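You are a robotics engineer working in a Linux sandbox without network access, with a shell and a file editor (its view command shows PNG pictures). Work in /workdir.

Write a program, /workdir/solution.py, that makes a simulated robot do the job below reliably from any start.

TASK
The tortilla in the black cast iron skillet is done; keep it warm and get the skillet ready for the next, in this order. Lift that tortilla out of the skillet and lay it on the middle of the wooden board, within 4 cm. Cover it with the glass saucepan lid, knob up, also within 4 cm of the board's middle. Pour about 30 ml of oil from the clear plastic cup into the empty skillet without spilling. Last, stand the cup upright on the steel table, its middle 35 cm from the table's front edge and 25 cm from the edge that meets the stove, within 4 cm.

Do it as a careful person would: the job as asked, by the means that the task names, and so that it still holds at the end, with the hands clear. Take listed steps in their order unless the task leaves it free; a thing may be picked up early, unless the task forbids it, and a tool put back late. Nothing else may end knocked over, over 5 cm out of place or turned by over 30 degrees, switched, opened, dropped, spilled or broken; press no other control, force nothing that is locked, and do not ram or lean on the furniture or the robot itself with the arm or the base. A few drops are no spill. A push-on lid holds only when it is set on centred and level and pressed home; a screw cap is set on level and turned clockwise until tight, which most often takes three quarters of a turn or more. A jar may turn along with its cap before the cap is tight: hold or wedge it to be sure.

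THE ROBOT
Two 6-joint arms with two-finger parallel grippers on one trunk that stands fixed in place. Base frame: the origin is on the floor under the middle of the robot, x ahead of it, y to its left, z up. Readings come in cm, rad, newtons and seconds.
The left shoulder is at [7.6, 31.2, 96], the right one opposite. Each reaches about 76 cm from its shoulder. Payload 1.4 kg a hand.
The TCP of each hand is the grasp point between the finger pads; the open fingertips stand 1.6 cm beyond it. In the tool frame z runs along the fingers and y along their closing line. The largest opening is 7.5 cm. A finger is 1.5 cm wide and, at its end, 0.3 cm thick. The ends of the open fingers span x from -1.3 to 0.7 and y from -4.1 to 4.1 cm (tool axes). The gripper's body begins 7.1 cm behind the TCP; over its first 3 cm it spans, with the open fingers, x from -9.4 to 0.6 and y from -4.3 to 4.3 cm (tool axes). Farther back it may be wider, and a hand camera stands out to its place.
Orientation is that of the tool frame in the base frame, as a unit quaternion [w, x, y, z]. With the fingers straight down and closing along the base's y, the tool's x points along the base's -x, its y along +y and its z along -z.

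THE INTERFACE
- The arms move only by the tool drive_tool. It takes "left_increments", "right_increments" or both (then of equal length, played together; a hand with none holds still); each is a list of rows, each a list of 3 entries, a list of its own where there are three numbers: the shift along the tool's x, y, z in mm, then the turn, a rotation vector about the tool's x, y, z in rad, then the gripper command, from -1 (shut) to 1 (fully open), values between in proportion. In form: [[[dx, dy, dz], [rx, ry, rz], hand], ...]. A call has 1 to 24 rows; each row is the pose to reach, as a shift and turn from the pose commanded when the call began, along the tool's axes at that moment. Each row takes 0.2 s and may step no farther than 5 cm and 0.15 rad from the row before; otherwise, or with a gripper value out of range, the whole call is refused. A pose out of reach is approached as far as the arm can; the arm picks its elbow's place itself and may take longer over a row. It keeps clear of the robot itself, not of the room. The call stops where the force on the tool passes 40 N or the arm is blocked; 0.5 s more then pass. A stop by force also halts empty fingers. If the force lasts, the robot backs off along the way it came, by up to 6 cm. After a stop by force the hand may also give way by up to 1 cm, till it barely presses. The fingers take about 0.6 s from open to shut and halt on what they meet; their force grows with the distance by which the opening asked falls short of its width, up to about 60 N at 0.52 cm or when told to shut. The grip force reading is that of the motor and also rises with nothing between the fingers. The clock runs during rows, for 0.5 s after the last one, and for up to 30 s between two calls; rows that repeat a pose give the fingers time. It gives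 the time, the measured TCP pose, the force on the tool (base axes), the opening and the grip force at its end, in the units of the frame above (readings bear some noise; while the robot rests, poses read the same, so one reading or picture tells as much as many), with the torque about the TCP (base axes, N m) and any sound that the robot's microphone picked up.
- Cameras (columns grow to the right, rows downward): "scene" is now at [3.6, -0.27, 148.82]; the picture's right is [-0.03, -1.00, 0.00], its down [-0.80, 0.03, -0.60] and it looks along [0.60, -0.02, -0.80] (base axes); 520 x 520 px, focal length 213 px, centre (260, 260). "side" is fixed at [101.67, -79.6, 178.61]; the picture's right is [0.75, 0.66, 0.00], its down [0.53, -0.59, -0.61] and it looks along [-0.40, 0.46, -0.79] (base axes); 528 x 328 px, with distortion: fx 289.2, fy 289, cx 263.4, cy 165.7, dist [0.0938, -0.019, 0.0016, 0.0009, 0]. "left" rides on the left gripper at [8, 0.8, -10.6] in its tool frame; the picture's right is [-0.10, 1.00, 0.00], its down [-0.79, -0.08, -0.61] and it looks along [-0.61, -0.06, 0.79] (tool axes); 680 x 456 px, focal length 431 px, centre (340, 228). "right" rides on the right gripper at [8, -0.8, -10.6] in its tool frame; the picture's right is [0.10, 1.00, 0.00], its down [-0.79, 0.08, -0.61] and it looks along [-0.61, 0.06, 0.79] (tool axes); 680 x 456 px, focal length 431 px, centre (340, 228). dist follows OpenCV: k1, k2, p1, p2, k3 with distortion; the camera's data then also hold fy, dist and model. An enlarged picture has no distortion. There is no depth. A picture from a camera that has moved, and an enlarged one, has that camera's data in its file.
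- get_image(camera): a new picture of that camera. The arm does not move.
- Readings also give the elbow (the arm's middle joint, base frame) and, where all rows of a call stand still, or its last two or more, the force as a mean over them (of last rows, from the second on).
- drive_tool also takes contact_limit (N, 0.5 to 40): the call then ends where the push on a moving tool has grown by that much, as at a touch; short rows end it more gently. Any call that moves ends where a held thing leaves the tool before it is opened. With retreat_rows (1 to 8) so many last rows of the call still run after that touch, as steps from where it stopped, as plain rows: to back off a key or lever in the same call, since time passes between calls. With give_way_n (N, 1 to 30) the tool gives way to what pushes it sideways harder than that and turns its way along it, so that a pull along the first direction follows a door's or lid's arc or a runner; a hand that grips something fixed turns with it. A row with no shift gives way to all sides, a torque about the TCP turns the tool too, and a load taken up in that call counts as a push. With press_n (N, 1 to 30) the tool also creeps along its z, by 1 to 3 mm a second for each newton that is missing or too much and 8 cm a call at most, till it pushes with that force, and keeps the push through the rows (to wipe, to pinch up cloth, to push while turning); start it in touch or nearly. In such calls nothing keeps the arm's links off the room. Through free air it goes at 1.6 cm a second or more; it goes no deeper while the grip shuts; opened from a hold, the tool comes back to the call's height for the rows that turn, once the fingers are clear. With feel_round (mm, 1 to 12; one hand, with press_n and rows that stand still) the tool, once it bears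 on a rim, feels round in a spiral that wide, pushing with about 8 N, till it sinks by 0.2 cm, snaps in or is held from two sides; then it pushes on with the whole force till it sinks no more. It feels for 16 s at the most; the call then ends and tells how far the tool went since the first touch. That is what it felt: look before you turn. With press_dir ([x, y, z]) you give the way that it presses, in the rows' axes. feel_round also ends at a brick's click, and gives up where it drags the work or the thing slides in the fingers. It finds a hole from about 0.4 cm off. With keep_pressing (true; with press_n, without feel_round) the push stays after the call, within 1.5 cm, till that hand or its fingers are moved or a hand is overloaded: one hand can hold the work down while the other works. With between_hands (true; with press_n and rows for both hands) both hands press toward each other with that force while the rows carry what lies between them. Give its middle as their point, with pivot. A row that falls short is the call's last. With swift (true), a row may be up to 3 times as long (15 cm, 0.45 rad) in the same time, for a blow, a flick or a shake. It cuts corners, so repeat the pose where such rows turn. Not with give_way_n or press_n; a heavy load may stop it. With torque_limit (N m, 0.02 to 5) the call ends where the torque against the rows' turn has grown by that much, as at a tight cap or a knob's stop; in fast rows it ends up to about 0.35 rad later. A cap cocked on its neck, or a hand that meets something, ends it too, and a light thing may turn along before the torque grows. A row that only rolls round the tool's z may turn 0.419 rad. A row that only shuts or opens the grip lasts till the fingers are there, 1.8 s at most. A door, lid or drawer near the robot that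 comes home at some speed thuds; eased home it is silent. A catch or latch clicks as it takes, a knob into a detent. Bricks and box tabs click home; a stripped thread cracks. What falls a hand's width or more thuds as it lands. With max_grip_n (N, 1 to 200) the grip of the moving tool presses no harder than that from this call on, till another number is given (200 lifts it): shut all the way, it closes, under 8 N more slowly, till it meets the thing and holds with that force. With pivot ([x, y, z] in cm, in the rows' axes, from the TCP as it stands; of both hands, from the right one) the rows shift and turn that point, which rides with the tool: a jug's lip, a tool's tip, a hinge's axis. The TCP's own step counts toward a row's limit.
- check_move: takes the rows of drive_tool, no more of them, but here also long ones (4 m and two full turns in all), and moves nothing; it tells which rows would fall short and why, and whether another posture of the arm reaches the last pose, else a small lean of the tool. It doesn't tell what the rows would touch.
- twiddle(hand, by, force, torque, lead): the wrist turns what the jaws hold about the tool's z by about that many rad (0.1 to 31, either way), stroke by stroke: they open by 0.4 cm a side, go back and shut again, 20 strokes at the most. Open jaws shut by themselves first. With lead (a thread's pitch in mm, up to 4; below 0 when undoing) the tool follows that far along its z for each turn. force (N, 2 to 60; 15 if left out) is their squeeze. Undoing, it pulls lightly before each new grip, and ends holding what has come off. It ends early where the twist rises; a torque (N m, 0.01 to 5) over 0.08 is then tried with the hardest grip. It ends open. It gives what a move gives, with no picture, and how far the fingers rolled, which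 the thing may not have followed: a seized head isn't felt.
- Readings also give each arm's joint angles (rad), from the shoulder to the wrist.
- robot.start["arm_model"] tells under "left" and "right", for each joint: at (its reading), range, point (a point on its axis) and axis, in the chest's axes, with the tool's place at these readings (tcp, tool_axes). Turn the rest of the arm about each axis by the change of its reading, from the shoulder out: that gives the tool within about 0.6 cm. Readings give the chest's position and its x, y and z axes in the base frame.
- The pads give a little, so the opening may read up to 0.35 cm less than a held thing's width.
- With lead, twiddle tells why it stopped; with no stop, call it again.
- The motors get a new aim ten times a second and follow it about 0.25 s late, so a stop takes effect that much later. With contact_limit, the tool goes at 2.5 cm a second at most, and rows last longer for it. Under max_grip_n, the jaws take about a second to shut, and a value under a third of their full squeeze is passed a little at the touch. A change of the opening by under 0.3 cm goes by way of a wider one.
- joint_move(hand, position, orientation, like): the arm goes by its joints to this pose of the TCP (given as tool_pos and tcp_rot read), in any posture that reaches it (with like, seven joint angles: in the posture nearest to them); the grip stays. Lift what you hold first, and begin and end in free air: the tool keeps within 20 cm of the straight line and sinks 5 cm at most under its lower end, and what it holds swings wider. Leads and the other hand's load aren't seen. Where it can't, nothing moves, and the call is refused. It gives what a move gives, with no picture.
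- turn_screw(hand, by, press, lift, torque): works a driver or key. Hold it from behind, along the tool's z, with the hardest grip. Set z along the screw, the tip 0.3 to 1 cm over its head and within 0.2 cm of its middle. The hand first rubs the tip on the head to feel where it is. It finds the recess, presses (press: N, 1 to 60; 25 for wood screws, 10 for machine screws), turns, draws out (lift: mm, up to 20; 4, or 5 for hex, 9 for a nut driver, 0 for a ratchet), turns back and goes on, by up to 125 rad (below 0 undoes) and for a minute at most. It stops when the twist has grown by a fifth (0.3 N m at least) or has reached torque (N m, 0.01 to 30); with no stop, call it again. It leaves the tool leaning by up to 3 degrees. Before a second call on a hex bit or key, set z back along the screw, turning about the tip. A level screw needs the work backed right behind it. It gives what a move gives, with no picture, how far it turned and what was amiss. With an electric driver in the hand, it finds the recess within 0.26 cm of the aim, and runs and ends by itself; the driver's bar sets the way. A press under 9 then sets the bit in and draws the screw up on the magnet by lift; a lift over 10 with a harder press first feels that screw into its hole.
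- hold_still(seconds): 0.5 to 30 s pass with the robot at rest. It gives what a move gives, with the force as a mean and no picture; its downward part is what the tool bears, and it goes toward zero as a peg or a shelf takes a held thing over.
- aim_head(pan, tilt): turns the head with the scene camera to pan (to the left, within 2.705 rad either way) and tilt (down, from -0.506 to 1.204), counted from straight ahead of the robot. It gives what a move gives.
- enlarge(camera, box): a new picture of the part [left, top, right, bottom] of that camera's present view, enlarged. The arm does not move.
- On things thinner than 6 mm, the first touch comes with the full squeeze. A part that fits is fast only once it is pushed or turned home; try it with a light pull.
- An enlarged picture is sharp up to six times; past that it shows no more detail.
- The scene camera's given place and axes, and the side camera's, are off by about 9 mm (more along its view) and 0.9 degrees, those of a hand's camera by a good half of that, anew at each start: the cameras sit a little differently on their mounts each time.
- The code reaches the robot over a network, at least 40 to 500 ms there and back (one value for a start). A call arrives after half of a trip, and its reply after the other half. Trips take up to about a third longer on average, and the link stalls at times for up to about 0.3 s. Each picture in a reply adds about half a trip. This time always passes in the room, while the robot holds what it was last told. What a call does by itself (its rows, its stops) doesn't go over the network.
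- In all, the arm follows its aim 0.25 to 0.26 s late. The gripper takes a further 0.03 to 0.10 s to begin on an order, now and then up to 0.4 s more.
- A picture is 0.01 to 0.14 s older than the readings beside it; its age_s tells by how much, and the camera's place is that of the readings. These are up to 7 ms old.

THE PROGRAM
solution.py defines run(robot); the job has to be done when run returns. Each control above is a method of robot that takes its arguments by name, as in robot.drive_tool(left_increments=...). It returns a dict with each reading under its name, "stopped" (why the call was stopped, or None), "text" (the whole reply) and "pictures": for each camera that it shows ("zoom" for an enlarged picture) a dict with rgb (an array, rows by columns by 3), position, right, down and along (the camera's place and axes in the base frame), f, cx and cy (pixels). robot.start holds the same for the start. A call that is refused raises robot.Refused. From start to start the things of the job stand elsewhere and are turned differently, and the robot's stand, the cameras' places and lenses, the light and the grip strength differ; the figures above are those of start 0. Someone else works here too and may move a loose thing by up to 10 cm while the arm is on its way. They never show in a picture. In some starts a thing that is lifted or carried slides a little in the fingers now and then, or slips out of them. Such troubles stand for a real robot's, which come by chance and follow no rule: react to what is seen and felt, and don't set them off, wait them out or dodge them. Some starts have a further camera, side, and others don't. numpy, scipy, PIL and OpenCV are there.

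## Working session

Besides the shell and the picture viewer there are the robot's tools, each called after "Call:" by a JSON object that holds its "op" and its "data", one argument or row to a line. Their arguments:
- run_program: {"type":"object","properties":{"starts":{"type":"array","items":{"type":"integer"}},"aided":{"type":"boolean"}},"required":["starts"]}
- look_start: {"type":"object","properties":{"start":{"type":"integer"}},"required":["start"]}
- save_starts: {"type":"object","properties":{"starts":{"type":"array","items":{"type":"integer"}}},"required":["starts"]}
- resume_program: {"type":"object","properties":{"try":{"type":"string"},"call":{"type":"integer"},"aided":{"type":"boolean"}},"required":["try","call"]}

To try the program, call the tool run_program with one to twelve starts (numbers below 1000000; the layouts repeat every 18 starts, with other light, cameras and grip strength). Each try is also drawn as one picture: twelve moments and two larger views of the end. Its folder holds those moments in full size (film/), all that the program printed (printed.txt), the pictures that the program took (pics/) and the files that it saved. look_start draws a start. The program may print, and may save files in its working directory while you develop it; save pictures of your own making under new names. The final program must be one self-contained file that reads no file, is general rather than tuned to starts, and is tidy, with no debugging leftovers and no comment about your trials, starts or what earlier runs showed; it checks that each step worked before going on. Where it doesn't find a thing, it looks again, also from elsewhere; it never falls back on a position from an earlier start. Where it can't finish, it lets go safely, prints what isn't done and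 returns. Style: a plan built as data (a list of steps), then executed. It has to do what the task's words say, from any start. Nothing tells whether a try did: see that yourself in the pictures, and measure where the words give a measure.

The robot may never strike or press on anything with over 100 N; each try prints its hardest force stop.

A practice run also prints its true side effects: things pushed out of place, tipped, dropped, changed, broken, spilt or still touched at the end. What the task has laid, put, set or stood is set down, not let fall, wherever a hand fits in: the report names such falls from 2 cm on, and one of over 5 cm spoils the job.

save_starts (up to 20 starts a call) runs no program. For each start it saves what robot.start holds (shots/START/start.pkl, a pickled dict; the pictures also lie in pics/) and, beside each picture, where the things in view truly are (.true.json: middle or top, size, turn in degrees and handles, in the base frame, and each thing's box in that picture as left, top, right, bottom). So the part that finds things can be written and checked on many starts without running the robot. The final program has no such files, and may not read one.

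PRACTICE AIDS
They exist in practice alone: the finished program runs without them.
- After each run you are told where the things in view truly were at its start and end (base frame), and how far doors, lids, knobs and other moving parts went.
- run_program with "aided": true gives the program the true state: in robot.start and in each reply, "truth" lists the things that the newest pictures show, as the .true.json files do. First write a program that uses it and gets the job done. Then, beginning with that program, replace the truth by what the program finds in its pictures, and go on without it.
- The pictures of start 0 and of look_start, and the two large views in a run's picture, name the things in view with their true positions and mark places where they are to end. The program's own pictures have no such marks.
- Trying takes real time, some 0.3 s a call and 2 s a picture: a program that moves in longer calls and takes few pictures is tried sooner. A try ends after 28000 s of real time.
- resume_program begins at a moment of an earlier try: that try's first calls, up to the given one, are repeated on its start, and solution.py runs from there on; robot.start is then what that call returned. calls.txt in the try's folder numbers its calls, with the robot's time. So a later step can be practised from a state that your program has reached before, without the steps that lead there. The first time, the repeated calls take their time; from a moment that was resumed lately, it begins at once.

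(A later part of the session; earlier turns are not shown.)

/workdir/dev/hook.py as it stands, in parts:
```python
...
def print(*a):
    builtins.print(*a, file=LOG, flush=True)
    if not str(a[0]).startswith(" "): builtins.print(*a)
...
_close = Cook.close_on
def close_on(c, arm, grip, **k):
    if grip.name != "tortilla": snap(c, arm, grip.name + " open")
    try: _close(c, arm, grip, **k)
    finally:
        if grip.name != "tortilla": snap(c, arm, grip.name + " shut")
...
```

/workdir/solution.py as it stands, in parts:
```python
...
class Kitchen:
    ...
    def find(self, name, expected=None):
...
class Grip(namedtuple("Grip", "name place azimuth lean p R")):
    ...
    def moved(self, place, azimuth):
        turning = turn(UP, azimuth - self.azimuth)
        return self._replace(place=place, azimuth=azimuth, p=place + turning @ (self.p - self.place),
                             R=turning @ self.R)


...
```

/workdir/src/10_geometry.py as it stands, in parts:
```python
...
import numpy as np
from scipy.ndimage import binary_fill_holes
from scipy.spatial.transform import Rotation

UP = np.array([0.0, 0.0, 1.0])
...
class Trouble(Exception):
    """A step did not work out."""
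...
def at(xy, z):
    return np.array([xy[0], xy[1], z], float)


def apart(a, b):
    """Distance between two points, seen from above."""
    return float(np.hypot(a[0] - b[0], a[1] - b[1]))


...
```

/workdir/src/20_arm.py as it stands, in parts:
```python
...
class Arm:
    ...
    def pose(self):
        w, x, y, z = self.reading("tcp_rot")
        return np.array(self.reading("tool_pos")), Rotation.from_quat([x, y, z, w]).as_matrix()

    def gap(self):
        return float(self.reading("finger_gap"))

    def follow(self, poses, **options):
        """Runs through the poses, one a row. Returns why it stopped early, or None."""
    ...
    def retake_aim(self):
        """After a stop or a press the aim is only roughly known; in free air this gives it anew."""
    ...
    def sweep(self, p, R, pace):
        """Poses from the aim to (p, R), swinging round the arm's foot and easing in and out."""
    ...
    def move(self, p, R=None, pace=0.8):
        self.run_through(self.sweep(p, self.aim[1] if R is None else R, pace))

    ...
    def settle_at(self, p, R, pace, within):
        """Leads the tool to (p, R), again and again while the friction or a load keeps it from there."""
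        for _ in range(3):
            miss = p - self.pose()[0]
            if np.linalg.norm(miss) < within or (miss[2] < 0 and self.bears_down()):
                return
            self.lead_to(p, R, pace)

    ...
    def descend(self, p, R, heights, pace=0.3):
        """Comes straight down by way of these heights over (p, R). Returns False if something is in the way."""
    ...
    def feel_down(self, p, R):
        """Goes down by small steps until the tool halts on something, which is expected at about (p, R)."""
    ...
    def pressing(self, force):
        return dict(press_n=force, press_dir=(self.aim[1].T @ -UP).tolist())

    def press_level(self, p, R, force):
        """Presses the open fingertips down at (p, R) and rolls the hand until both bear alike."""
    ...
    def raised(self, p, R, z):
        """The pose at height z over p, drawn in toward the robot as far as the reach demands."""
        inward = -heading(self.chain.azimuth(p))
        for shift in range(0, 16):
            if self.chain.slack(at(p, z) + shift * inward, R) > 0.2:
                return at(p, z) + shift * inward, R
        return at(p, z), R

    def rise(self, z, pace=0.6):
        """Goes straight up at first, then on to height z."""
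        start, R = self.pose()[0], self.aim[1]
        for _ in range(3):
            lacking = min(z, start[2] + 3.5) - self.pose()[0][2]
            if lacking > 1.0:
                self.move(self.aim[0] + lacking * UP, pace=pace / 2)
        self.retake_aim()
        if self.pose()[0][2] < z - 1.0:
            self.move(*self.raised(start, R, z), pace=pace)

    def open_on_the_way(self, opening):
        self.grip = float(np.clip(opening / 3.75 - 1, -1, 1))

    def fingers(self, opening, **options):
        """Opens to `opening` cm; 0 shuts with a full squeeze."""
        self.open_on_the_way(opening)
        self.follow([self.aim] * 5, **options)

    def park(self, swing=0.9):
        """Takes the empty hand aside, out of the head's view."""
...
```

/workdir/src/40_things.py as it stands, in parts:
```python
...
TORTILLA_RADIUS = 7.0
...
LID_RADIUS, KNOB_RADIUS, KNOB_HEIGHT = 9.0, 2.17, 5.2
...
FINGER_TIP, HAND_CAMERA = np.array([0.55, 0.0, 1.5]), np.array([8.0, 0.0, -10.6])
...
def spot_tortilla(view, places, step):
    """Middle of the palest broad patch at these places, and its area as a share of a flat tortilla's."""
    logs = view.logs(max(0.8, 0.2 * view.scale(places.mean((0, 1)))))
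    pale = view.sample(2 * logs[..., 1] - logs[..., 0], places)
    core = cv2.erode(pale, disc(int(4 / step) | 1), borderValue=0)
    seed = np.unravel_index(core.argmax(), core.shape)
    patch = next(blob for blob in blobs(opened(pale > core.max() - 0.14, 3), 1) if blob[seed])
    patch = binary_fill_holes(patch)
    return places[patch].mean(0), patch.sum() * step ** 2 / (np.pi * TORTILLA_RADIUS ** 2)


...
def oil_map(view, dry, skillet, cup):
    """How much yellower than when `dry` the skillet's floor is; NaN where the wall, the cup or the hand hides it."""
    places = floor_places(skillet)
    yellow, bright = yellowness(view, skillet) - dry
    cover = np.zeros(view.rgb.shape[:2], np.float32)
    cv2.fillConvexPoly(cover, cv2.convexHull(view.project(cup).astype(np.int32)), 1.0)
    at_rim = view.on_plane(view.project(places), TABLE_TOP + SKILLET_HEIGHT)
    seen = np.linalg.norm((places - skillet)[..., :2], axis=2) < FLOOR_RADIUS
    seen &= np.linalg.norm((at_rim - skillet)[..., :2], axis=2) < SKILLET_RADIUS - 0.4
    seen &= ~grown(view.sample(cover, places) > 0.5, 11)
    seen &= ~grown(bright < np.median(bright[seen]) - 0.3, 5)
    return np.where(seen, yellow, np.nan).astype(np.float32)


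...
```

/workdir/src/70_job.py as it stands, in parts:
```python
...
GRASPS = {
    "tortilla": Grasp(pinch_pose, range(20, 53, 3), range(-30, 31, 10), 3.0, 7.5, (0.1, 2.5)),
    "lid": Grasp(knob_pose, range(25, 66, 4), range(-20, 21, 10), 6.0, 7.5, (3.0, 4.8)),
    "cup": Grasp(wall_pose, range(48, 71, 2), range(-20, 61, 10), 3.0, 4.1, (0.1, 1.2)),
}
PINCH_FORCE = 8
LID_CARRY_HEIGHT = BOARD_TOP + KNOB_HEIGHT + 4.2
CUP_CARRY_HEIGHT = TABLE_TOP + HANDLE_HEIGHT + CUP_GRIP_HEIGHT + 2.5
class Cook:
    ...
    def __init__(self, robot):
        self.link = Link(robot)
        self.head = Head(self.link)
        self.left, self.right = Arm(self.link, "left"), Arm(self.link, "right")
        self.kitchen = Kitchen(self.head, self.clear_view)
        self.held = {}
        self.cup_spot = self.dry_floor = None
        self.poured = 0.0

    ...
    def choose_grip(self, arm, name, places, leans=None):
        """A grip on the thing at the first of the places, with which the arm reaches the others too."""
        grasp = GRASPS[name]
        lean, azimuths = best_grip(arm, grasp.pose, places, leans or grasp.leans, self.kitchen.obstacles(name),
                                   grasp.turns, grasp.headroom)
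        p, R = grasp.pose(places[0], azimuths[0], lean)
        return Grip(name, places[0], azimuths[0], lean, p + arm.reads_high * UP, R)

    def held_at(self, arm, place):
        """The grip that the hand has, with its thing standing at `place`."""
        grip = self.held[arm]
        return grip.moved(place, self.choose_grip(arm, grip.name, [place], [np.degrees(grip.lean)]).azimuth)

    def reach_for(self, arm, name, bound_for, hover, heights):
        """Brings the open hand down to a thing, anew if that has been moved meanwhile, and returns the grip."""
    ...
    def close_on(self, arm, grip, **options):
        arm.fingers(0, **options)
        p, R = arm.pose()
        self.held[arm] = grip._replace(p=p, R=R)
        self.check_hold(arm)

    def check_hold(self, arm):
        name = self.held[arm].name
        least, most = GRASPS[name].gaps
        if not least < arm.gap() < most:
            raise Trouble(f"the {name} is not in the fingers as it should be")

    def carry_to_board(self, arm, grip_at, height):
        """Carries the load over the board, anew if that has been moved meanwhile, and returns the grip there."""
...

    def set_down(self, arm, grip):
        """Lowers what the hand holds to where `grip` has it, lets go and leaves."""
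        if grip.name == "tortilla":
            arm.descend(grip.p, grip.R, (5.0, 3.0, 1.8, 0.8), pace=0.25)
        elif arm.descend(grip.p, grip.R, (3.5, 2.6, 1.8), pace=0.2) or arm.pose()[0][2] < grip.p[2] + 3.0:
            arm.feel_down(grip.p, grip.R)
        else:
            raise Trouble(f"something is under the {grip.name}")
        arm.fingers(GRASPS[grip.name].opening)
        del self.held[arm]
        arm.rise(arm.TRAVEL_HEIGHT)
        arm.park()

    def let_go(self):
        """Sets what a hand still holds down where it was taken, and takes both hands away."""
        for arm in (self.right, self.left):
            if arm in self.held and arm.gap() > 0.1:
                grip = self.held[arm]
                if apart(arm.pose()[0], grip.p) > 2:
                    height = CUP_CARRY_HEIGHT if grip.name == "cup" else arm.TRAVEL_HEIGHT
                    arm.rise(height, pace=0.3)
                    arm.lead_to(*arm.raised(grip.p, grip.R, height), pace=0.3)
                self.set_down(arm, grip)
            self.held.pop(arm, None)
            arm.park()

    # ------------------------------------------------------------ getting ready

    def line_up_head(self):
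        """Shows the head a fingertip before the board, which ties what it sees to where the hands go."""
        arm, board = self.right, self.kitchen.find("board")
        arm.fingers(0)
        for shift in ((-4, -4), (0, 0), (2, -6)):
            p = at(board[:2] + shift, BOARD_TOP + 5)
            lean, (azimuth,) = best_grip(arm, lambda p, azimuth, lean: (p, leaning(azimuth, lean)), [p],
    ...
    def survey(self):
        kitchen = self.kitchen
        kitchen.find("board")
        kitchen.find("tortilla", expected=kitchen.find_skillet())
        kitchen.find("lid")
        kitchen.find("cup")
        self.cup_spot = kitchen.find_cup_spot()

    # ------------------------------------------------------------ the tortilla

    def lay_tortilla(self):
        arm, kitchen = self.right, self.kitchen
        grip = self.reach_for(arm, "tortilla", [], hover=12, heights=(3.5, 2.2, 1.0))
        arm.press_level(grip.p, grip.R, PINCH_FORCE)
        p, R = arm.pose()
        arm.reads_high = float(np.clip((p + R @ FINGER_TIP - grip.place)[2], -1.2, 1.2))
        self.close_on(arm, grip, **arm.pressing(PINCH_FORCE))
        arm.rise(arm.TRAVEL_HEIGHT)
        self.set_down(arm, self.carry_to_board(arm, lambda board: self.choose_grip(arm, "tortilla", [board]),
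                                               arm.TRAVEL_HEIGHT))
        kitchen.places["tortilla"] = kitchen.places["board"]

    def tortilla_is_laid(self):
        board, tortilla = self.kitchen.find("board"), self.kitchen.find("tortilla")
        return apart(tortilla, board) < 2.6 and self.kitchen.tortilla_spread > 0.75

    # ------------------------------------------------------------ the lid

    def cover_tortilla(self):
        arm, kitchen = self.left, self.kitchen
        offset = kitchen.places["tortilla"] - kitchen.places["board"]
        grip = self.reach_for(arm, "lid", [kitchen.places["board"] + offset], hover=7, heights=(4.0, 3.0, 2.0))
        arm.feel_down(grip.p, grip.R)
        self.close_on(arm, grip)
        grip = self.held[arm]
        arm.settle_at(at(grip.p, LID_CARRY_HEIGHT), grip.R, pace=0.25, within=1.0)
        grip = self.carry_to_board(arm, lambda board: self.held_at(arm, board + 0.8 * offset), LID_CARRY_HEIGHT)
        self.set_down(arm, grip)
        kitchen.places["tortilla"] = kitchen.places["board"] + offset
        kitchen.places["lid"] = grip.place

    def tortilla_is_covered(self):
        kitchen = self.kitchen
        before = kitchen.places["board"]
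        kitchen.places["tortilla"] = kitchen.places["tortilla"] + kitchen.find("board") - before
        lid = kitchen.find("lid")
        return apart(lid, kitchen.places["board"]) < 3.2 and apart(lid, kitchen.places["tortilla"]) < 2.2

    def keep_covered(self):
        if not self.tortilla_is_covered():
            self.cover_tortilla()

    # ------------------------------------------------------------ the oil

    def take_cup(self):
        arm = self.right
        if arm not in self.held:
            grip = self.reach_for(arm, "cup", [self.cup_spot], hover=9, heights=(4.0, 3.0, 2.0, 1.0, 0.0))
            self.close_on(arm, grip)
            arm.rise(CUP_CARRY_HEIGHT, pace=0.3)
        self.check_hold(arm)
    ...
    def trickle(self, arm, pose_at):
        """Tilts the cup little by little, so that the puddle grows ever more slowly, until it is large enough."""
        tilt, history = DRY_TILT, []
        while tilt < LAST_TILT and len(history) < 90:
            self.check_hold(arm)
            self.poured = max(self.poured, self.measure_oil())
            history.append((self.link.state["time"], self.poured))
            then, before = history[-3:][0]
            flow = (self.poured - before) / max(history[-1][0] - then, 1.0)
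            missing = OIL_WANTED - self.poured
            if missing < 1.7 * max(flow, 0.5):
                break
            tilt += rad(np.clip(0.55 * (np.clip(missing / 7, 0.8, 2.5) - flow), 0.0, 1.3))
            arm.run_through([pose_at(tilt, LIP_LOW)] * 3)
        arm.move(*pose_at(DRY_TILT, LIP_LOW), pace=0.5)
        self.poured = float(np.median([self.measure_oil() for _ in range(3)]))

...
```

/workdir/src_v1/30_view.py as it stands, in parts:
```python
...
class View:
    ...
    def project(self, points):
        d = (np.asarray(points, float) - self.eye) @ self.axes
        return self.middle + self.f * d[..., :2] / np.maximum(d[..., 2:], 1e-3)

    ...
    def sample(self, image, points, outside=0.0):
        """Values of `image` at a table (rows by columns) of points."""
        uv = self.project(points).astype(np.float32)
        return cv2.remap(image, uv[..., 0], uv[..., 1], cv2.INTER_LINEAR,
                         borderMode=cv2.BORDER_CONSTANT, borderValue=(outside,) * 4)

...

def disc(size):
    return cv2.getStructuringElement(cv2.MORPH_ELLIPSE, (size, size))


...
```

```bash
cd /workdir && python3 - <<'EOF'
def sub(path, old, new, count=1):
    s = open(path).read()
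    assert old in s, (path, old)
    open(path, 'w').write(s.replace(old, new, count))
def between(path, a, b, new):
    s = open(path).read()
    i = s.index(a); j = s.index(b, i)
    open(path, 'w').write(s[:i] + new + s[j:])

sub('src/10_geometry.py', "from scipy.ndimage import binary_fill_holes\n", "")
sub('src/30_view.py', '''def disc(size):''', '''def hull(shape, pixels):
    """A mask of the convex hull of these pixels."""
    return cv2.fillConvexPoly(np.zeros(shape[:2], np.float32), cv2.convexHull(pixels.astype(np.int32)), 1.0)


def disc(size):''')
sub('src/40_things.py', "    patch = binary_fill_holes(patch)\n", "    patch = hull(patch.shape, np.argwhere(patch)[:, ::-1].copy()) > 0\n")
sub('src/40_things.py', '''    cover = np.zeros(view.rgb.shape[:2], np.float32)
    cv2.fillConvexPoly(cover, cv2.convexHull(view.project(cup).astype(np.int32)), 1.0)
''', '')
sub('src/40_things.py', "view.sample(cover, places) > 0.5", "view.sample(hull(view.rgb.shape, view.project(cup)), places) > 0.5")

between('src/20_arm.py', "    def rise(", "    def open_on_the_way", '''    def lift(self, by, pace):
        """Goes straight up."""
        top = self.pose()[0][2] + by
        for _ in range(3):
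            lacking = top - self.pose()[0][2]
            if lacking > 1.0:
                self.move(self.aim[0] + lacking * UP, pace=pace)
        self.retake_aim()

    def rise(self, z, pace=0.6):
        """Goes straight up at first, then on to height z."""
        start, R = self.pose()[0], self.aim[1]
        self.lift(min(z - start[2], 3.5), pace / 2)
        if self.pose()[0][2] < z - 1.0:
            self.move(*self.raised(start, R, z), pace=pace)

''')
J = 'src/70_job.py'
sub(J, "4.1, (0.1, 1.2))", "4.1, (0.26, 1.4))")
sub(J, "self.cup_spot = self.dry_floor = None", "self.cup_spot = self.lid_spot = self.dry_floor = None")
between(J, "    def set_down(", "    # ------------------------------------------------------------ getting ready", '''    def carry(self, arm, grip):
        """Carries the load over the place where `grip` has it."""
        height = CUP_CARRY_HEIGHT if grip.name == "cup" else arm.TRAVEL_HEIGHT
        arm.rise(height, pace=0.3)
        arm.move(*arm.raised(grip.p, grip.R, height), pace=0.3)

    def set_down(self, arm, grip):
        """Lowers the load to where `grip` has it, lets go and leaves."""
        if grip.name == "tortilla":
            arm.descend(grip.p, grip.R, (5.0, 3.0, 1.8, 0.8), pace=0.25)
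        else:
            arm.descend(grip.p, grip.R, (3.5, 2.6, 1.8), pace=0.2)
            arm.feel_down(grip.p, grip.R)
        arm.fingers(GRASPS[grip.name].opening)
        del self.held[arm]
        self.kitchen.places[grip.name] = grip.place
        arm.rise(arm.TRAVEL_HEIGHT)
        arm.park()

    def let_go(self):
        """Sets what a hand still holds down where it was taken, and takes both hands away."""
        for arm in (self.right, self.left):
            if arm in self.held and arm.gap() > 0.1:
                grip, here = self.held[arm], arm.pose()[0]
                if apart(here, grip.p) < 4:
                    grip = grip.moved(grip.place + at(here - grip.p, 0), grip.azimuth)
                else:
                    self.carry(arm, grip)
                self.set_down(arm, grip)
            self.held.pop(arm, None)
            arm.park()

''')
sub(J, '''        kitchen.find("lid")
        kitchen.find("cup")
''', '''        kitchen.find("cup")
        self.lid_spot = kitchen.find("lid")
''')
between(J, "    def lay_tortilla(", "    # ------------------------------------------------------------ the oil", '''    def lay_tortilla(self):
        arm, kitchen = self.right, self.kitchen
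        if apart(kitchen.places["lid"], kitchen.places["tortilla"]) < LID_RADIUS + TORTILLA_RADIUS + 4:
            self.put_lid_aside()
        grip = self.reach_for(arm, "tortilla", [], hover=12, heights=(3.5, 2.2, 1.0))
        arm.press_level(grip.p, grip.R, PINCH_FORCE)
        p, R = arm.pose()
        arm.reads_high = float(np.clip((p + R @ FINGER_TIP - grip.place)[2], -1.2, 1.2))
        self.close_on(arm, grip, **arm.pressing(PINCH_FORCE))
        arm.rise(arm.TRAVEL_HEIGHT)
        grip = self.carry_to_board(arm, lambda board: self.choose_grip(arm, "tortilla", [board]), arm.TRAVEL_HEIGHT)
        self.set_down(arm, grip)

    def tortilla_is_laid(self):
        board, tortilla = self.kitchen.find("board"), self.kitchen.find("tortilla")
        return apart(tortilla, board) < 2.9 and self.kitchen.tortilla_spread > 0.75

    # ------------------------------------------------------------ the lid

    def take_lid(self, bound_for):
        arm = self.left
        grip = self.reach_for(arm, "lid", [bound_for], hover=7, heights=(4.0, 3.0, 2.0))
        arm.feel_down(grip.p, grip.R)
        grip = self.close_on(arm, grip)
        arm.settle_at(at(grip.p, LID_CARRY_HEIGHT), grip.R, pace=0.25, within=1.0)

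    def put_lid_aside(self):
        self.take_lid(self.lid_spot)
        grip = self.held_at(self.left, self.lid_spot)
        self.carry(self.left, grip)
        self.set_down(self.left, grip)

    def cover_tortilla(self):
        arm, places = self.left, self.kitchen.places
        if not self.tortilla_is_laid():
            self.lay_tortilla()
            if not self.tortilla_is_laid():
                raise Trouble("the tortilla has left the board's middle")
        offset = 0.8 * (places["tortilla"] - places["board"])
        self.take_lid(places["board"] + offset)
        grip = self.carry_to_board(arm, lambda board: self.held_at(arm, board + offset), LID_CARRY_HEIGHT)
        self.set_down(arm, grip)

    def tortilla_is_covered(self):
        board, lid, tortilla = (self.kitchen.find(name) for name in ("board", "lid", "tortilla"))
        return (max(apart(lid, board), apart(tortilla, board)) < 3.4 and apart(lid, tortilla) < 2.6
                and self.kitchen.tortilla_spread > 0.75)

    def keep_covered(self):
        if not self.tortilla_is_covered():
            self.cover_tortilla()

''')
sub(J, '''        arm.fingers(0, **options)
        p, R = arm.pose()
        self.held[arm] = grip._replace(p=p, R=R)
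        self.check_hold(arm)
''', '''        """Shuts the fingers, and returns the grip as it has come out."""
        arm.fingers(0, **options)
        p, R = arm.pose()
        self.held[arm] = grip._replace(p=p, R=R)
        self.check_hold(arm)
        return self.held[arm]
''')
sub(J, '''            self.close_on(arm, grip)
            arm.rise(CUP_CARRY_HEIGHT, pace=0.3)
''', '''            self.close_on(arm, grip)
            arm.lift(3.0, pace=0.15)
            self.check_hold(arm)
            arm.move(*arm.raised(grip.p, grip.R, CUP_CARRY_HEIGHT), pace=0.3)
''')
sub(J, "for _ in range(3)]))", "for _ in range(3)])) or self.poured")
sub(J, '''        self.set_down(arm, grip)
        self.kitchen.places["cup"] = self.cup_spot
''', '''        self.set_down(arm, grip)
''')
h=open('dev/hook.py').read()
h=h.replace("    try: _close(c, arm, grip, **k)","    try: return _close(c, arm, grip, **k)")
open('dev/hook.py','w').write(h)
EOF
cat > dev/fault.py <<'EOF'

# ---- fault injection
def once(cls, name, when, act):
    f = getattr(cls, name); done = []
    def g(self, *a, **k):
        if not done and when(self, *a, **k):
            done.append(1); print("INJECT", name); return act(f, self, *a, **k)
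        return f(self, *a, **k)
    setattr(cls, name, g)
def off(name, d):
    def act(f, c, arm, grip):
        g = grip.moved(grip.place + np.array(d), grip.azimuth); f(c, arm, g); c.kitchen.places[name] = grip.place
    once(Cook, "set_down", lambda c, arm, grip: grip.name == name, act)
def drop(name, share):
    def act(f, c, arm, grip_at, height):
        g = grip_at(c.kitchen.places["board"]); P = arm.sweep(*arm.raised(g.p, g.R, height), 0.35)
        k = int(len(P) * share)
        if k: arm.follow(P[:k])
        arm.fingers(3); arm.fingers(0)
        return f(c, arm, grip_at, height)
    once(Cook, "carry_to_board", lambda c, arm, *a: c.held[arm].name == name, act)
EOF
cat > build.sh <<'EOF'
#!/bin/sh
cd /workdir
cat src/*.py > solution.py
[ "$1" = dev ] && cat dev/hook.py >> solution.py
[ -n "$2" ] && cat dev/fault.py >> solution.py && echo "$2" >> solution.py
python3 -m py_compile solution.py && wc -l solution.py
EOF
./build.sh dev 'off("tortilla",(-3,4,0)); off("lid",(0,-3.5,0)); off("cup",(3,3,0))'
```

```text
1303 solution.py
```

Call:
{"op": "run_program", "data": {
  "starts": [218,219,220,221],
  "aided": true
}}

```text
start 218: the program ran to its end; ended at 774 s after 480 calls; force stops 0; side effects: none; picture: runs/022_start218/film.png
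truly, at the start (base frame, cm): tortilla middle [54.7, -43.7, 90.6], its own corners [[61.6, -45.2, 90.6], [56.2, -36.9, 90.6], [47.8, -42.2, 90.6], [53.2, -50.5, 90.6]], 100% lying open; board top [44.0, -8.0, 92.2], turned -90.0 degrees; saucepan lid middle [47.0, 25.9, 92.9], turned 24.0 degrees; deli cup middle [71.0, -17.1, 93.8], turned -160.0 degrees; cast iron skillet middle [61.1, -45.4, 93.4], turned -12.0 degrees; hot plate knob middle [48.2, -44.0, 80.0], turned to 180.0 degrees (shut 0.0, open 180.0); wooden board middle [44.0, -8.0, 91.1], turned -90.0 degrees; middle drawer middle [46.9, 48.2, 75.4], slid to 0.0 (shut 0.0, open 38.0); cooler handle middle [60.7, 59.5, 100.0], turned to 112.0 degrees (shut 112.0, open 0.0); offset spatula middle [42.0, 74.9, 91.4], turned -90.0 degrees; right drawer middle [46.9, 0.9, 75.4], slid to 0.0 (shut 0.0, open 38.0)
truly, at the end (base frame, cm): tortilla middle [43.4, -7.5, 92.3], its own corners [[48.2, -2.4, 92.3], [38.4, -2.8, 92.3], [38.6, -12.7, 92.3], [48.5, -12.3, 92.3]], 100% lying open; board top [44.0, -8.0, 92.2], turned -90.0 degrees; saucepan lid middle [44.7, -7.8, 95.3], turned -20.0 degrees; deli cup middle [65.5, -3.2, 93.8], turned -109.0 degrees; cast iron skillet middle [61.1, -45.4, 93.4], turned -11.0 degrees; steel table top [70.0, 48.1, 90.0], turned -90.0 degrees; hot plate knob middle [48.2, -44.0, 80.0], turned to 180.0 degrees (shut 0.0, open 180.0); offset spatula middle [42.0, 74.9, 91.4], turned -90.0 degrees; middle drawer middle [46.9, 48.2, 75.4], slid to 0.0 (shut 0.0, open 38.0); cooler handle middle [60.7, 59.5, 100.0], turned to 112.0 degrees (shut 112.0, open 0.0)
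truly, parts that move: hot plate knob turns from 0 (shut) to 180 (open) degrees: 180 at the start, 180 to 180 on the way, 180 at the end; middle drawer slides from 0 (shut) to 380 (open) mm: 0 at the start, 0 to 0 on the way, 0 at the end; cooler handle turns from 112 (shut) to 0 (open) degrees: 112 at the start, 112 to 112 on the way, 112 at the end; right drawer slides from 0 (shut) to 380 (open) mm: 0 at the start, 0 to 0 on the way, 0 at the end; press lever turns from 0 (shut) to 183 (open) degrees: 183 at the start, 183 to 183 on the way, 183 at the end; cooler lid turns from 0 (shut) to 108 (open) degrees: -0 at the start, -0 to -0 on the way, -0 at the end
INJECT set_down
FAILED tortilla_is_laid False 75 t=126
INJECT set_down
FAILED tortilla_is_covered False 155 t=263
!! 253 drive_tool stopped in row 10 (left hand): the held thing left the tool; the commanded pose is now the measured one []
Trouble: the left arm was stopped: stopped in row 10 (left hand): the held thing left the tool; the commanded pose is now the measured one.
FAILED cover_tortilla False 255 t=436
INJECT set_down
!! 390 drive_tool None ['right hand out of reach, approached as far as the arm can: row 4 (row 4: the arm is stretc']
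!! 391 drive_tool None ['right hand out of reach, approached as far as the arm can: row 4 (row 4: the arm is stretc']
!! 392 drive_tool None ['right hand out of reach, approached as far as the arm can: row 4 (row 4: the arm is stretc']
!! 393 drive_tool None ['right hand out of reach, approached as far as the arm can: row 3 (row 3: the arm is stretc']
!! 394 drive_tool None ['right hand out of reach, approached as far as the arm can: row 3 (row 3: the arm is stretc']
!! 395 drive_tool None ['right hand out of reach, approached as far as the arm can: row 3 (row 3: the arm is stretc']
!! 396 drive_tool None ['right hand out of reach, approached as far as the arm can: row 3 (row 3: the arm is stretc']
!! 397 drive_tool None ['right hand out of reach, approached as far as the arm can: row 3 (row 3: the arm is stretc']
!! 398 drive_tool None ['right hand out of reach, approached as far as the arm can: row 3 (row 3: the arm is stretc']
!! 400 drive_tool None ['right hand out of reach, approached as far as the arm can: row 2 (row 2: the arm is stretc']
!! 401 drive_tool None ['right hand out of reach, approached as far as the arm can: row 2 (row 2: the arm is stretc']
!! 402 drive_tool None ['right hand out of reach, approached as far as the arm can: row 2 (row 2: the arm is stretc']
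FAILED cup_is_in_place False 408 t=669
!! 415 drive_tool None ['right hand out of reach, approached as far as the arm can: row 4 (row 4: the arm is stretc']
!! 429 drive_tool None ['right hand out of reach, approached as far as the arm can: row 2 (row 2: the arm is stretc']
Done, with about 35 ml of oil in the skillet.

start 219: the program ran to its end; ended at 879 s after 489 calls; force stops 0; side effects: none; picture: runs/022_start219/film.png
truly, at the start (base frame, cm): tortilla middle [63.7, -53.2, 90.6], its own corners [[56.7, -53.9, 90.6], [64.4, -60.1, 90.6], [70.7, -52.6, 90.6], [63.0, -46.3, 90.6]], 100% lying open; board top [44.0, -18.0, 92.2], turned -90.0 degrees; saucepan lid middle [51.0, 17.0, 92.9], turned 7.0 degrees; deli cup middle [73.6, -27.7, 93.8], turned -179.0 degrees; cast iron skillet middle [57.1, -53.6, 93.4], turned -173.0 degrees; steel table top [70.0, 38.1, 90.0], turned -90.0 degrees; middle drawer middle [46.9, 38.2, 75.4], slid to 0.0 (shut 0.0, open 38.0); hot plate knob middle [48.2, -54.0, 80.0], turned to 180.0 degrees (shut 0.0, open 180.0); cooler handle middle [60.7, 49.5, 100.0], turned to 112.0 degrees (shut 112.0, open 0.0); wooden board middle [44.0, -18.0, 91.1], turned -90.0 degrees; offset spatula middle [42.0, 64.9, 91.4], turned -90.0 degrees; cooler lid middle [70.3, 49.5, 107.8], turned to -0.0 degrees (shut 0.0, open 108.0)
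truly, at the end (base frame, cm): tortilla middle [43.1, -17.5, 92.3], its own corners [[37.8, -22.1, 92.3], [47.7, -22.7, 92.3], [48.5, -12.9, 92.3], [38.6, -12.2, 92.3]], 100% lying open; board top [44.0, -18.0, 92.2], turned -90.0 degrees; saucepan lid middle [44.1, -17.3, 95.3], turned -27.0 degrees; deli cup middle [65.4, -13.6, 93.8], turned -136.0 degrees; cast iron skillet middle [57.1, -53.6, 93.4], turned -173.0 degrees; steel table top [70.0, 38.1, 90.0], turned -90.0 degrees; offset spatula middle [42.0, 64.9, 91.4], turned -90.0 degrees; hot plate knob middle [48.2, -54.0, 80.0], turned to 180.0 degrees (shut 0.0, open 180.0); cooler handle middle [60.7, 49.5, 100.0], turned to 112.0 degrees (shut 112.0, open 0.0); middle drawer middle [46.9, 38.2, 75.4], slid to 0.0 (shut 0.0, open 38.0); wooden board middle [44.0, -18.0, 91.1], turned -90.0 degrees
truly, parts that move: middle drawer slides from 0 (shut) to 380 (open) mm: 0 at the start, 0 to 0 on the way, 0 at the end; hot plate knob turns from 0 (shut) to 180 (open) degrees: 180 at the start, 180 to 180 on the way, 180 at the end; cooler handle turns from 112 (shut) to 0 (open) degrees: 112 at the start, 112 to 112 on the way, 112 at the end; cooler lid turns from 0 (shut) to 108 (open) degrees: -0 at the start, -0 to -0 on the way, -0 at the end; right drawer slides from 0 (shut) to 380 (open) mm: 0 at the start, 0 to 0 on the way, 0 at the end; press lever turns from 0 (shut) to 183 (open) degrees: 183 at the start, 183 to 183 on the way, 183 at the end
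INJECT set_down
FAILED tortilla_is_laid False 73 t=137
INJECT set_down
FAILED tortilla_is_covered False 159 t=301
!! 186 drive_tool stopped in row 9 (left hand): the held thing left the tool; the commanded pose is now the measured one []
Trouble: the left arm was stopped: stopped in row 9 (left hand): the held thing left the tool; the commanded pose is now the measured one.
FAILED cover_tortilla False 189 t=364
INJECT set_down
FAILED cup_is_in_place False 434 t=805
Done, with about 36 ml of oil in the skillet.

start 220: the program ran to its end; ended at 620 s after 435 calls; force stops 0; side effects: none; picture: runs/022_start220/film.png
truly, at the start (base frame, cm): tortilla middle [57.8, -50.6, 90.6], its own corners [[61.6, -56.5, 90.6], [63.6, -46.8, 90.6], [53.9, -44.6, 90.6], [51.9, -54.4, 90.6]], 100% lying open; board top [42.3, -16.4, 92.2], turned -80.0 degrees; saucepan lid middle [42.7, 22.6, 92.9], turned -170.0 degrees; deli cup middle [73.6, -23.5, 93.8], turned 88.0 degrees; cast iron skillet middle [61.1, -56.2, 93.4], turned -56.0 degrees; middle drawer middle [46.9, 38.2, 75.4], slid to 0.0 (shut 0.0, open 38.0); hot plate knob middle [48.2, -54.0, 80.0], turned to 180.0 degrees (shut 0.0, open 180.0); cooler handle middle [60.7, 49.5, 100.0], turned to 112.0 degrees (shut 112.0, open 0.0); wooden board middle [42.3, -16.4, 91.1], turned -80.0 degrees; offset spatula middle [42.0, 64.9, 91.4], turned -90.0 degrees; cooler lid middle [70.3, 49.5, 107.8], turned to -0.0 degrees (shut 0.0, open 108.0)
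truly, at the end (base frame, cm): tortilla middle [42.1, -17.3, 92.3], its own corners [[48.5, -20.1, 92.3], [44.9, -11.0, 92.3], [35.6, -14.5, 92.3], [39.3, -23.7, 92.3]], 100% lying open; board top [42.3, -16.4, 92.2], turned -80.0 degrees; saucepan lid middle [42.0, -18.7, 95.3], turned 152.0 degrees; deli cup middle [65.4, -14.9, 93.8], turned 27.0 degrees; cast iron skillet middle [61.1, -56.2, 93.4], turned -56.0 degrees; steel table top [70.0, 38.1, 90.0], turned -90.0 degrees; offset spatula middle [42.0, 64.9, 91.4], turned -90.0 degrees; hot plate knob middle [48.2, -54.0, 80.0], turned to 180.0 degrees (shut 0.0, open 180.0); cooler handle middle [60.7, 49.5, 100.0], turned to 112.0 degrees (shut 112.0, open 0.0); middle drawer middle [46.9, 38.2, 75.4], slid to 0.0 (shut 0.0, open 38.0); wooden board middle [42.3, -16.4, 91.1], turned -80.0 degrees
truly, parts that move: middle drawer slides from 0 (shut) to 380 (open) mm: 0 at the start, 0 to 0 on the way, 0 at the end; hot plate knob turns from 0 (shut) to 180 (open) degrees: 180 at the start, 180 to 180 on the way, 180 at the end; cooler handle turns from 112 (shut) to 0 (open) degrees: 112 at the start, 112 to 112 on the way, 112 at the end; cooler lid turns from 0 (shut) to 108 (open) degrees: -0 at the start, -0 to -0 on the way, -0 at the end; right drawer slides from 0 (shut) to 380 (open) mm: 0 at the start, 0 to 0 on the way, 0 at the end; press lever turns from 0 (shut) to 183 (open) degrees: 183 at the start, 183 to 183 on the way, 183 at the end
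INJECT set_down
FAILED tortilla_is_laid False 72 t=106
INJECT set_down
!! 142 drive_tool None ["left hand out of reach, approached as far as the arm can: row 1 (row 1: the arm can't take"]
!! 143 drive_tool None ['left hand out of reach, approached as far as the arm can: row 4 (row 4: the arm is stretch']
FAILED tortilla_is_covered False 157 t=234
INJECT set_down
!! 360 drive_tool None ['right hand out of reach, approached as far as the arm can: row 4 (row 4: the arm is stretc']
!! 361 drive_tool None ['right hand out of reach, approached as far as the arm can: row 6 (row 6: the arm is stretc']
!! 362 drive_tool None ['right hand out of reach, approached as far as the arm can: row 4 (row 4: the arm is stretc']
!! 363 drive_tool None ['right hand out of reach, approached as far as the arm can: row 2 (row 2: the arm is stretc']
!! 364 drive_tool None ['right hand out of reach, approached as far as the arm can: row 2 (row 2: the arm is stretc']
!! 365 drive_tool None ['right hand out of reach, approached as far as the arm can: row 2 (row 2: the arm is stretc']
!! 366 drive_tool None ['right hand out of reach, approached as far as the arm can: row 2 (row 2: the arm is stretc']
!! 367 drive_tool None ['right hand out of reach, approached as far as the arm can: row 1 (row 1: the arm is stretc']
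!! 368 drive_tool None ['right hand out of reach, approached as far as the arm can: row 1 (row 1: the arm is stretc']
!! 369 drive_tool None ['right hand out of reach, approached as far as the arm can: row 2 (row 2: the arm is stretc']
!! 370 drive_tool None ['right hand out of reach, approached as far as the arm can: row 2 (row 2: the arm is stretc']
FAILED cup_is_in_place False 376 t=553
Done, with about 33 ml of oil in the skillet.

start 221: the program ran to its end; ended at 534 s after 366 calls; force stops 0; side effects: none; picture: runs/022_start221/film.png
truly, at the start (base frame, cm): tortilla middle [59.0, -47.4, 90.6], its own corners [[64.2, -52.1, 90.6], [63.6, -42.2, 90.6], [53.7, -42.6, 90.6], [54.3, -52.6, 90.6]], 100% lying open; board top [49.0, -13.0, 92.2], turned -90.0 degrees; saucepan lid middle [47.5, 28.4, 92.9], turned 131.0 degrees; deli cup middle [72.7, -14.9, 93.8], turned -94.0 degrees; cast iron skillet middle [63.7, -51.9, 93.4], turned -41.0 degrees; steel table top [75.0, 43.1, 90.0], turned -90.0 degrees; wooden board middle [49.0, -13.0, 91.1], turned -90.0 degrees; middle drawer middle [51.9, 43.2, 75.4], slid to 0.0 (shut 0.0, open 38.0); right drawer middle [51.9, -4.1, 75.4], slid to 0.0 (shut 0.0, open 38.0); hot plate knob middle [53.2, -49.0, 80.0], turned to 180.0 degrees (shut 0.0, open 180.0); cooler handle middle [65.7, 54.5, 100.0], turned to 112.0 degrees (shut 112.0, open 0.0)
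truly, at the end (base frame, cm): tortilla middle [48.5, -13.5, 92.3], its own corners [[55.5, -14.5, 92.3], [49.6, -6.6, 92.3], [41.5, -12.4, 92.3], [47.5, -20.4, 92.3]], 100% lying open; board top [49.0, -13.0, 92.2], turned -90.0 degrees; saucepan lid middle [49.4, -16.0, 95.3], turned 90.0 degrees; deli cup middle [69.8, -9.7, 93.8], turned -70.0 degrees; cast iron skillet middle [63.7, -51.9, 93.4], turned -41.0 degrees; steel table top [75.0, 43.1, 90.0], turned -90.0 degrees; offset spatula middle [47.0, 69.9, 91.4], turned -90.0 degrees; hot plate knob middle [53.2, -49.0, 80.0], turned to 180.0 degrees (shut 0.0, open 180.0); middle drawer middle [51.9, 43.2, 75.4], slid to 0.0 (shut 0.0, open 38.0); cooler handle middle [65.7, 54.5, 100.0], turned to 112.0 degrees (shut 112.0, open 0.0)
truly, parts that move: middle drawer slides from 0 (shut) to 380 (open) mm: 0 at the start, 0 to 0 on the way, 0 at the end; right drawer slides from 0 (shut) to 380 (open) mm: 0 at the start, 0 to 0 on the way, 0 at the end; hot plate knob turns from 0 (shut) to 180 (open) degrees: 180 at the start, 180 to 180 on the way, 180 at the end; cooler handle turns from 112 (shut) to 0 (open) degrees: 112 at the start, 112 to 112 on the way, 112 at the end; press lever turns from 0 (shut) to 183 (open) degrees: 183 at the start, 183 to 183 on the way, 183 at the end; cooler lid turns from 0 (shut) to 108 (open) degrees: -0 at the start, -0 to -0 on the way, -0 at the end
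 row 1 (right hand): the held thing left the tool; the commanded pose is now the measured one.
FAILED let_go False 179 t=275
FAILED pour_oil False 181 t=284
INJECT set_down
!! 274 drive_tool None ['right hand out of reach, approached as far as the arm can: row 4 (row 4: the arm is stretc']
!! 275 drive_tool None ['right hand out of reach, approached as far as the arm can: row 4 (row 4: the arm is stretc']
!! 276 drive_tool None ['right hand out of reach, approached as far as the arm can: row 4 (row 4: the arm is stretc']
!! 277 drive_tool None ['right hand out of reach, approached as far as the arm can: row 4 (row 4: the arm is stretc']
!! 278 drive_tool None ['right hand out of reach, approached as far as the arm can: row 3 (row 3: the arm is stretc']
!! 279 drive_tool None ['right hand out of reach, approached as far as the arm can: row 3 (row 3: the arm is stretc']
!! 280 drive_tool None ['right hand out of reach, approached as far as the arm can: row 4 (row 4: the arm is stretc']
!! 281 drive_tool None ['right hand out of reach, approached as far as the arm can: row 4 (row 4: the arm is stretc']
!! 282 drive_tool None ['right hand out of reach, approached as far as the arm can: row 3 (row 3: the arm is stretc']
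!! 283 drive_tool None ['right hand out of reach, approached as far as the arm can: row 4 (row 4: the arm is stretc']
!! 284 drive_tool None ['right hand out of reach, approached as far as the arm can: row 4 (row 4: the arm is stretc']
!! 285 drive_tool None ['right hand out of reach, approached as far as the arm can: row 3 (row 3: the arm is stretc']
!! 286 drive_tool None ['right hand out of reach, approached as far as the arm can: row 3 (row 3: the arm is stretc']
!! 287 drive_tool None ['right hand out of reach, approached as far as the arm can: row 4 (row 4: the arm is stretc']
!! 289 drive_tool None ['right hand out of reach, approached as far as the arm can: row 2 (row 2: the arm is stretc']
!! 290 drive_tool None ['right hand out of reach, approached as far as the arm can: row 2 (row 2: the arm is stretc']
!! 291 drive_tool None ['right hand out of reach, approached as far as the arm can: row 2 (row 2: the arm is stretc']
FAILED cup_is_in_place False 300 t=438
!! 307 drive_tool None ['right hand out of reach, approached as far as the arm can: row 5 (row 5: the arm is stretc']
!! 320 drive_tool None ['right hand out of reach, approached as far as the arm can: row 5 (row 5: the arm is stretc']
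Done, with about 31 ml of oil in the skillet.
```

```bash
cd /workdir; ls; wc -l src/*.py; cat build.sh; cat dev/fault.py
```

```text
__pycache__
build.sh
dev
pics
runs
shots
solution.py
src
src_v1
start0
tab.py
   57 src/10_geometry.py
  237 src/20_arm.py
  114 src/30_view.py
  163 src/40_things.py
  176 src/50_kitchen.py
  100 src/55_grips.py
  330 src/70_job.py
 1177 total
#!/bin/sh
cd /workdir
cat src/*.py > solution.py
[ "$1" = dev ] && cat dev/hook.py >> solution.py
[ -n "$2" ] && cat dev/fault.py >> solution.py && echo "$2" >> solution.py
python3 -m py_compile solution.py && wc -l solution.py

# ---- fault injection
def once(cls, name, when, act):
    f = getattr(cls, name); done = []
    def g(self, *a, **k):
        if not done and when(self, *a, **k):
            done.append(1); print("INJECT", name); return act(f, self, *a, **k)
        return f(self, *a, **k)
    setattr(cls, name, g)
def off(name, d):
    def act(f, c, arm, grip):
        g = grip.moved(grip.place + np.array(d), grip.azimuth); f(c, arm, g); c.kitchen.places[name] = grip.place
    once(Cook, "set_down", lambda c, arm, grip: grip.name == name, act)
def drop(name, share):
    def act(f, c, arm, grip_at, height):
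        g = grip_at(c.kitchen.places["board"]); P = arm.sweep(*arm.raised(g.p, g.R, height), 0.35)
        k = int(len(P) * share)
        if k: arm.follow(P[:k])
        arm.fingers(3); arm.fingers(0)
        return f(c, arm, grip_at, height)
    once(Cook, "carry_to_board", lambda c, arm, *a: c.held[arm].name == name, act)
```

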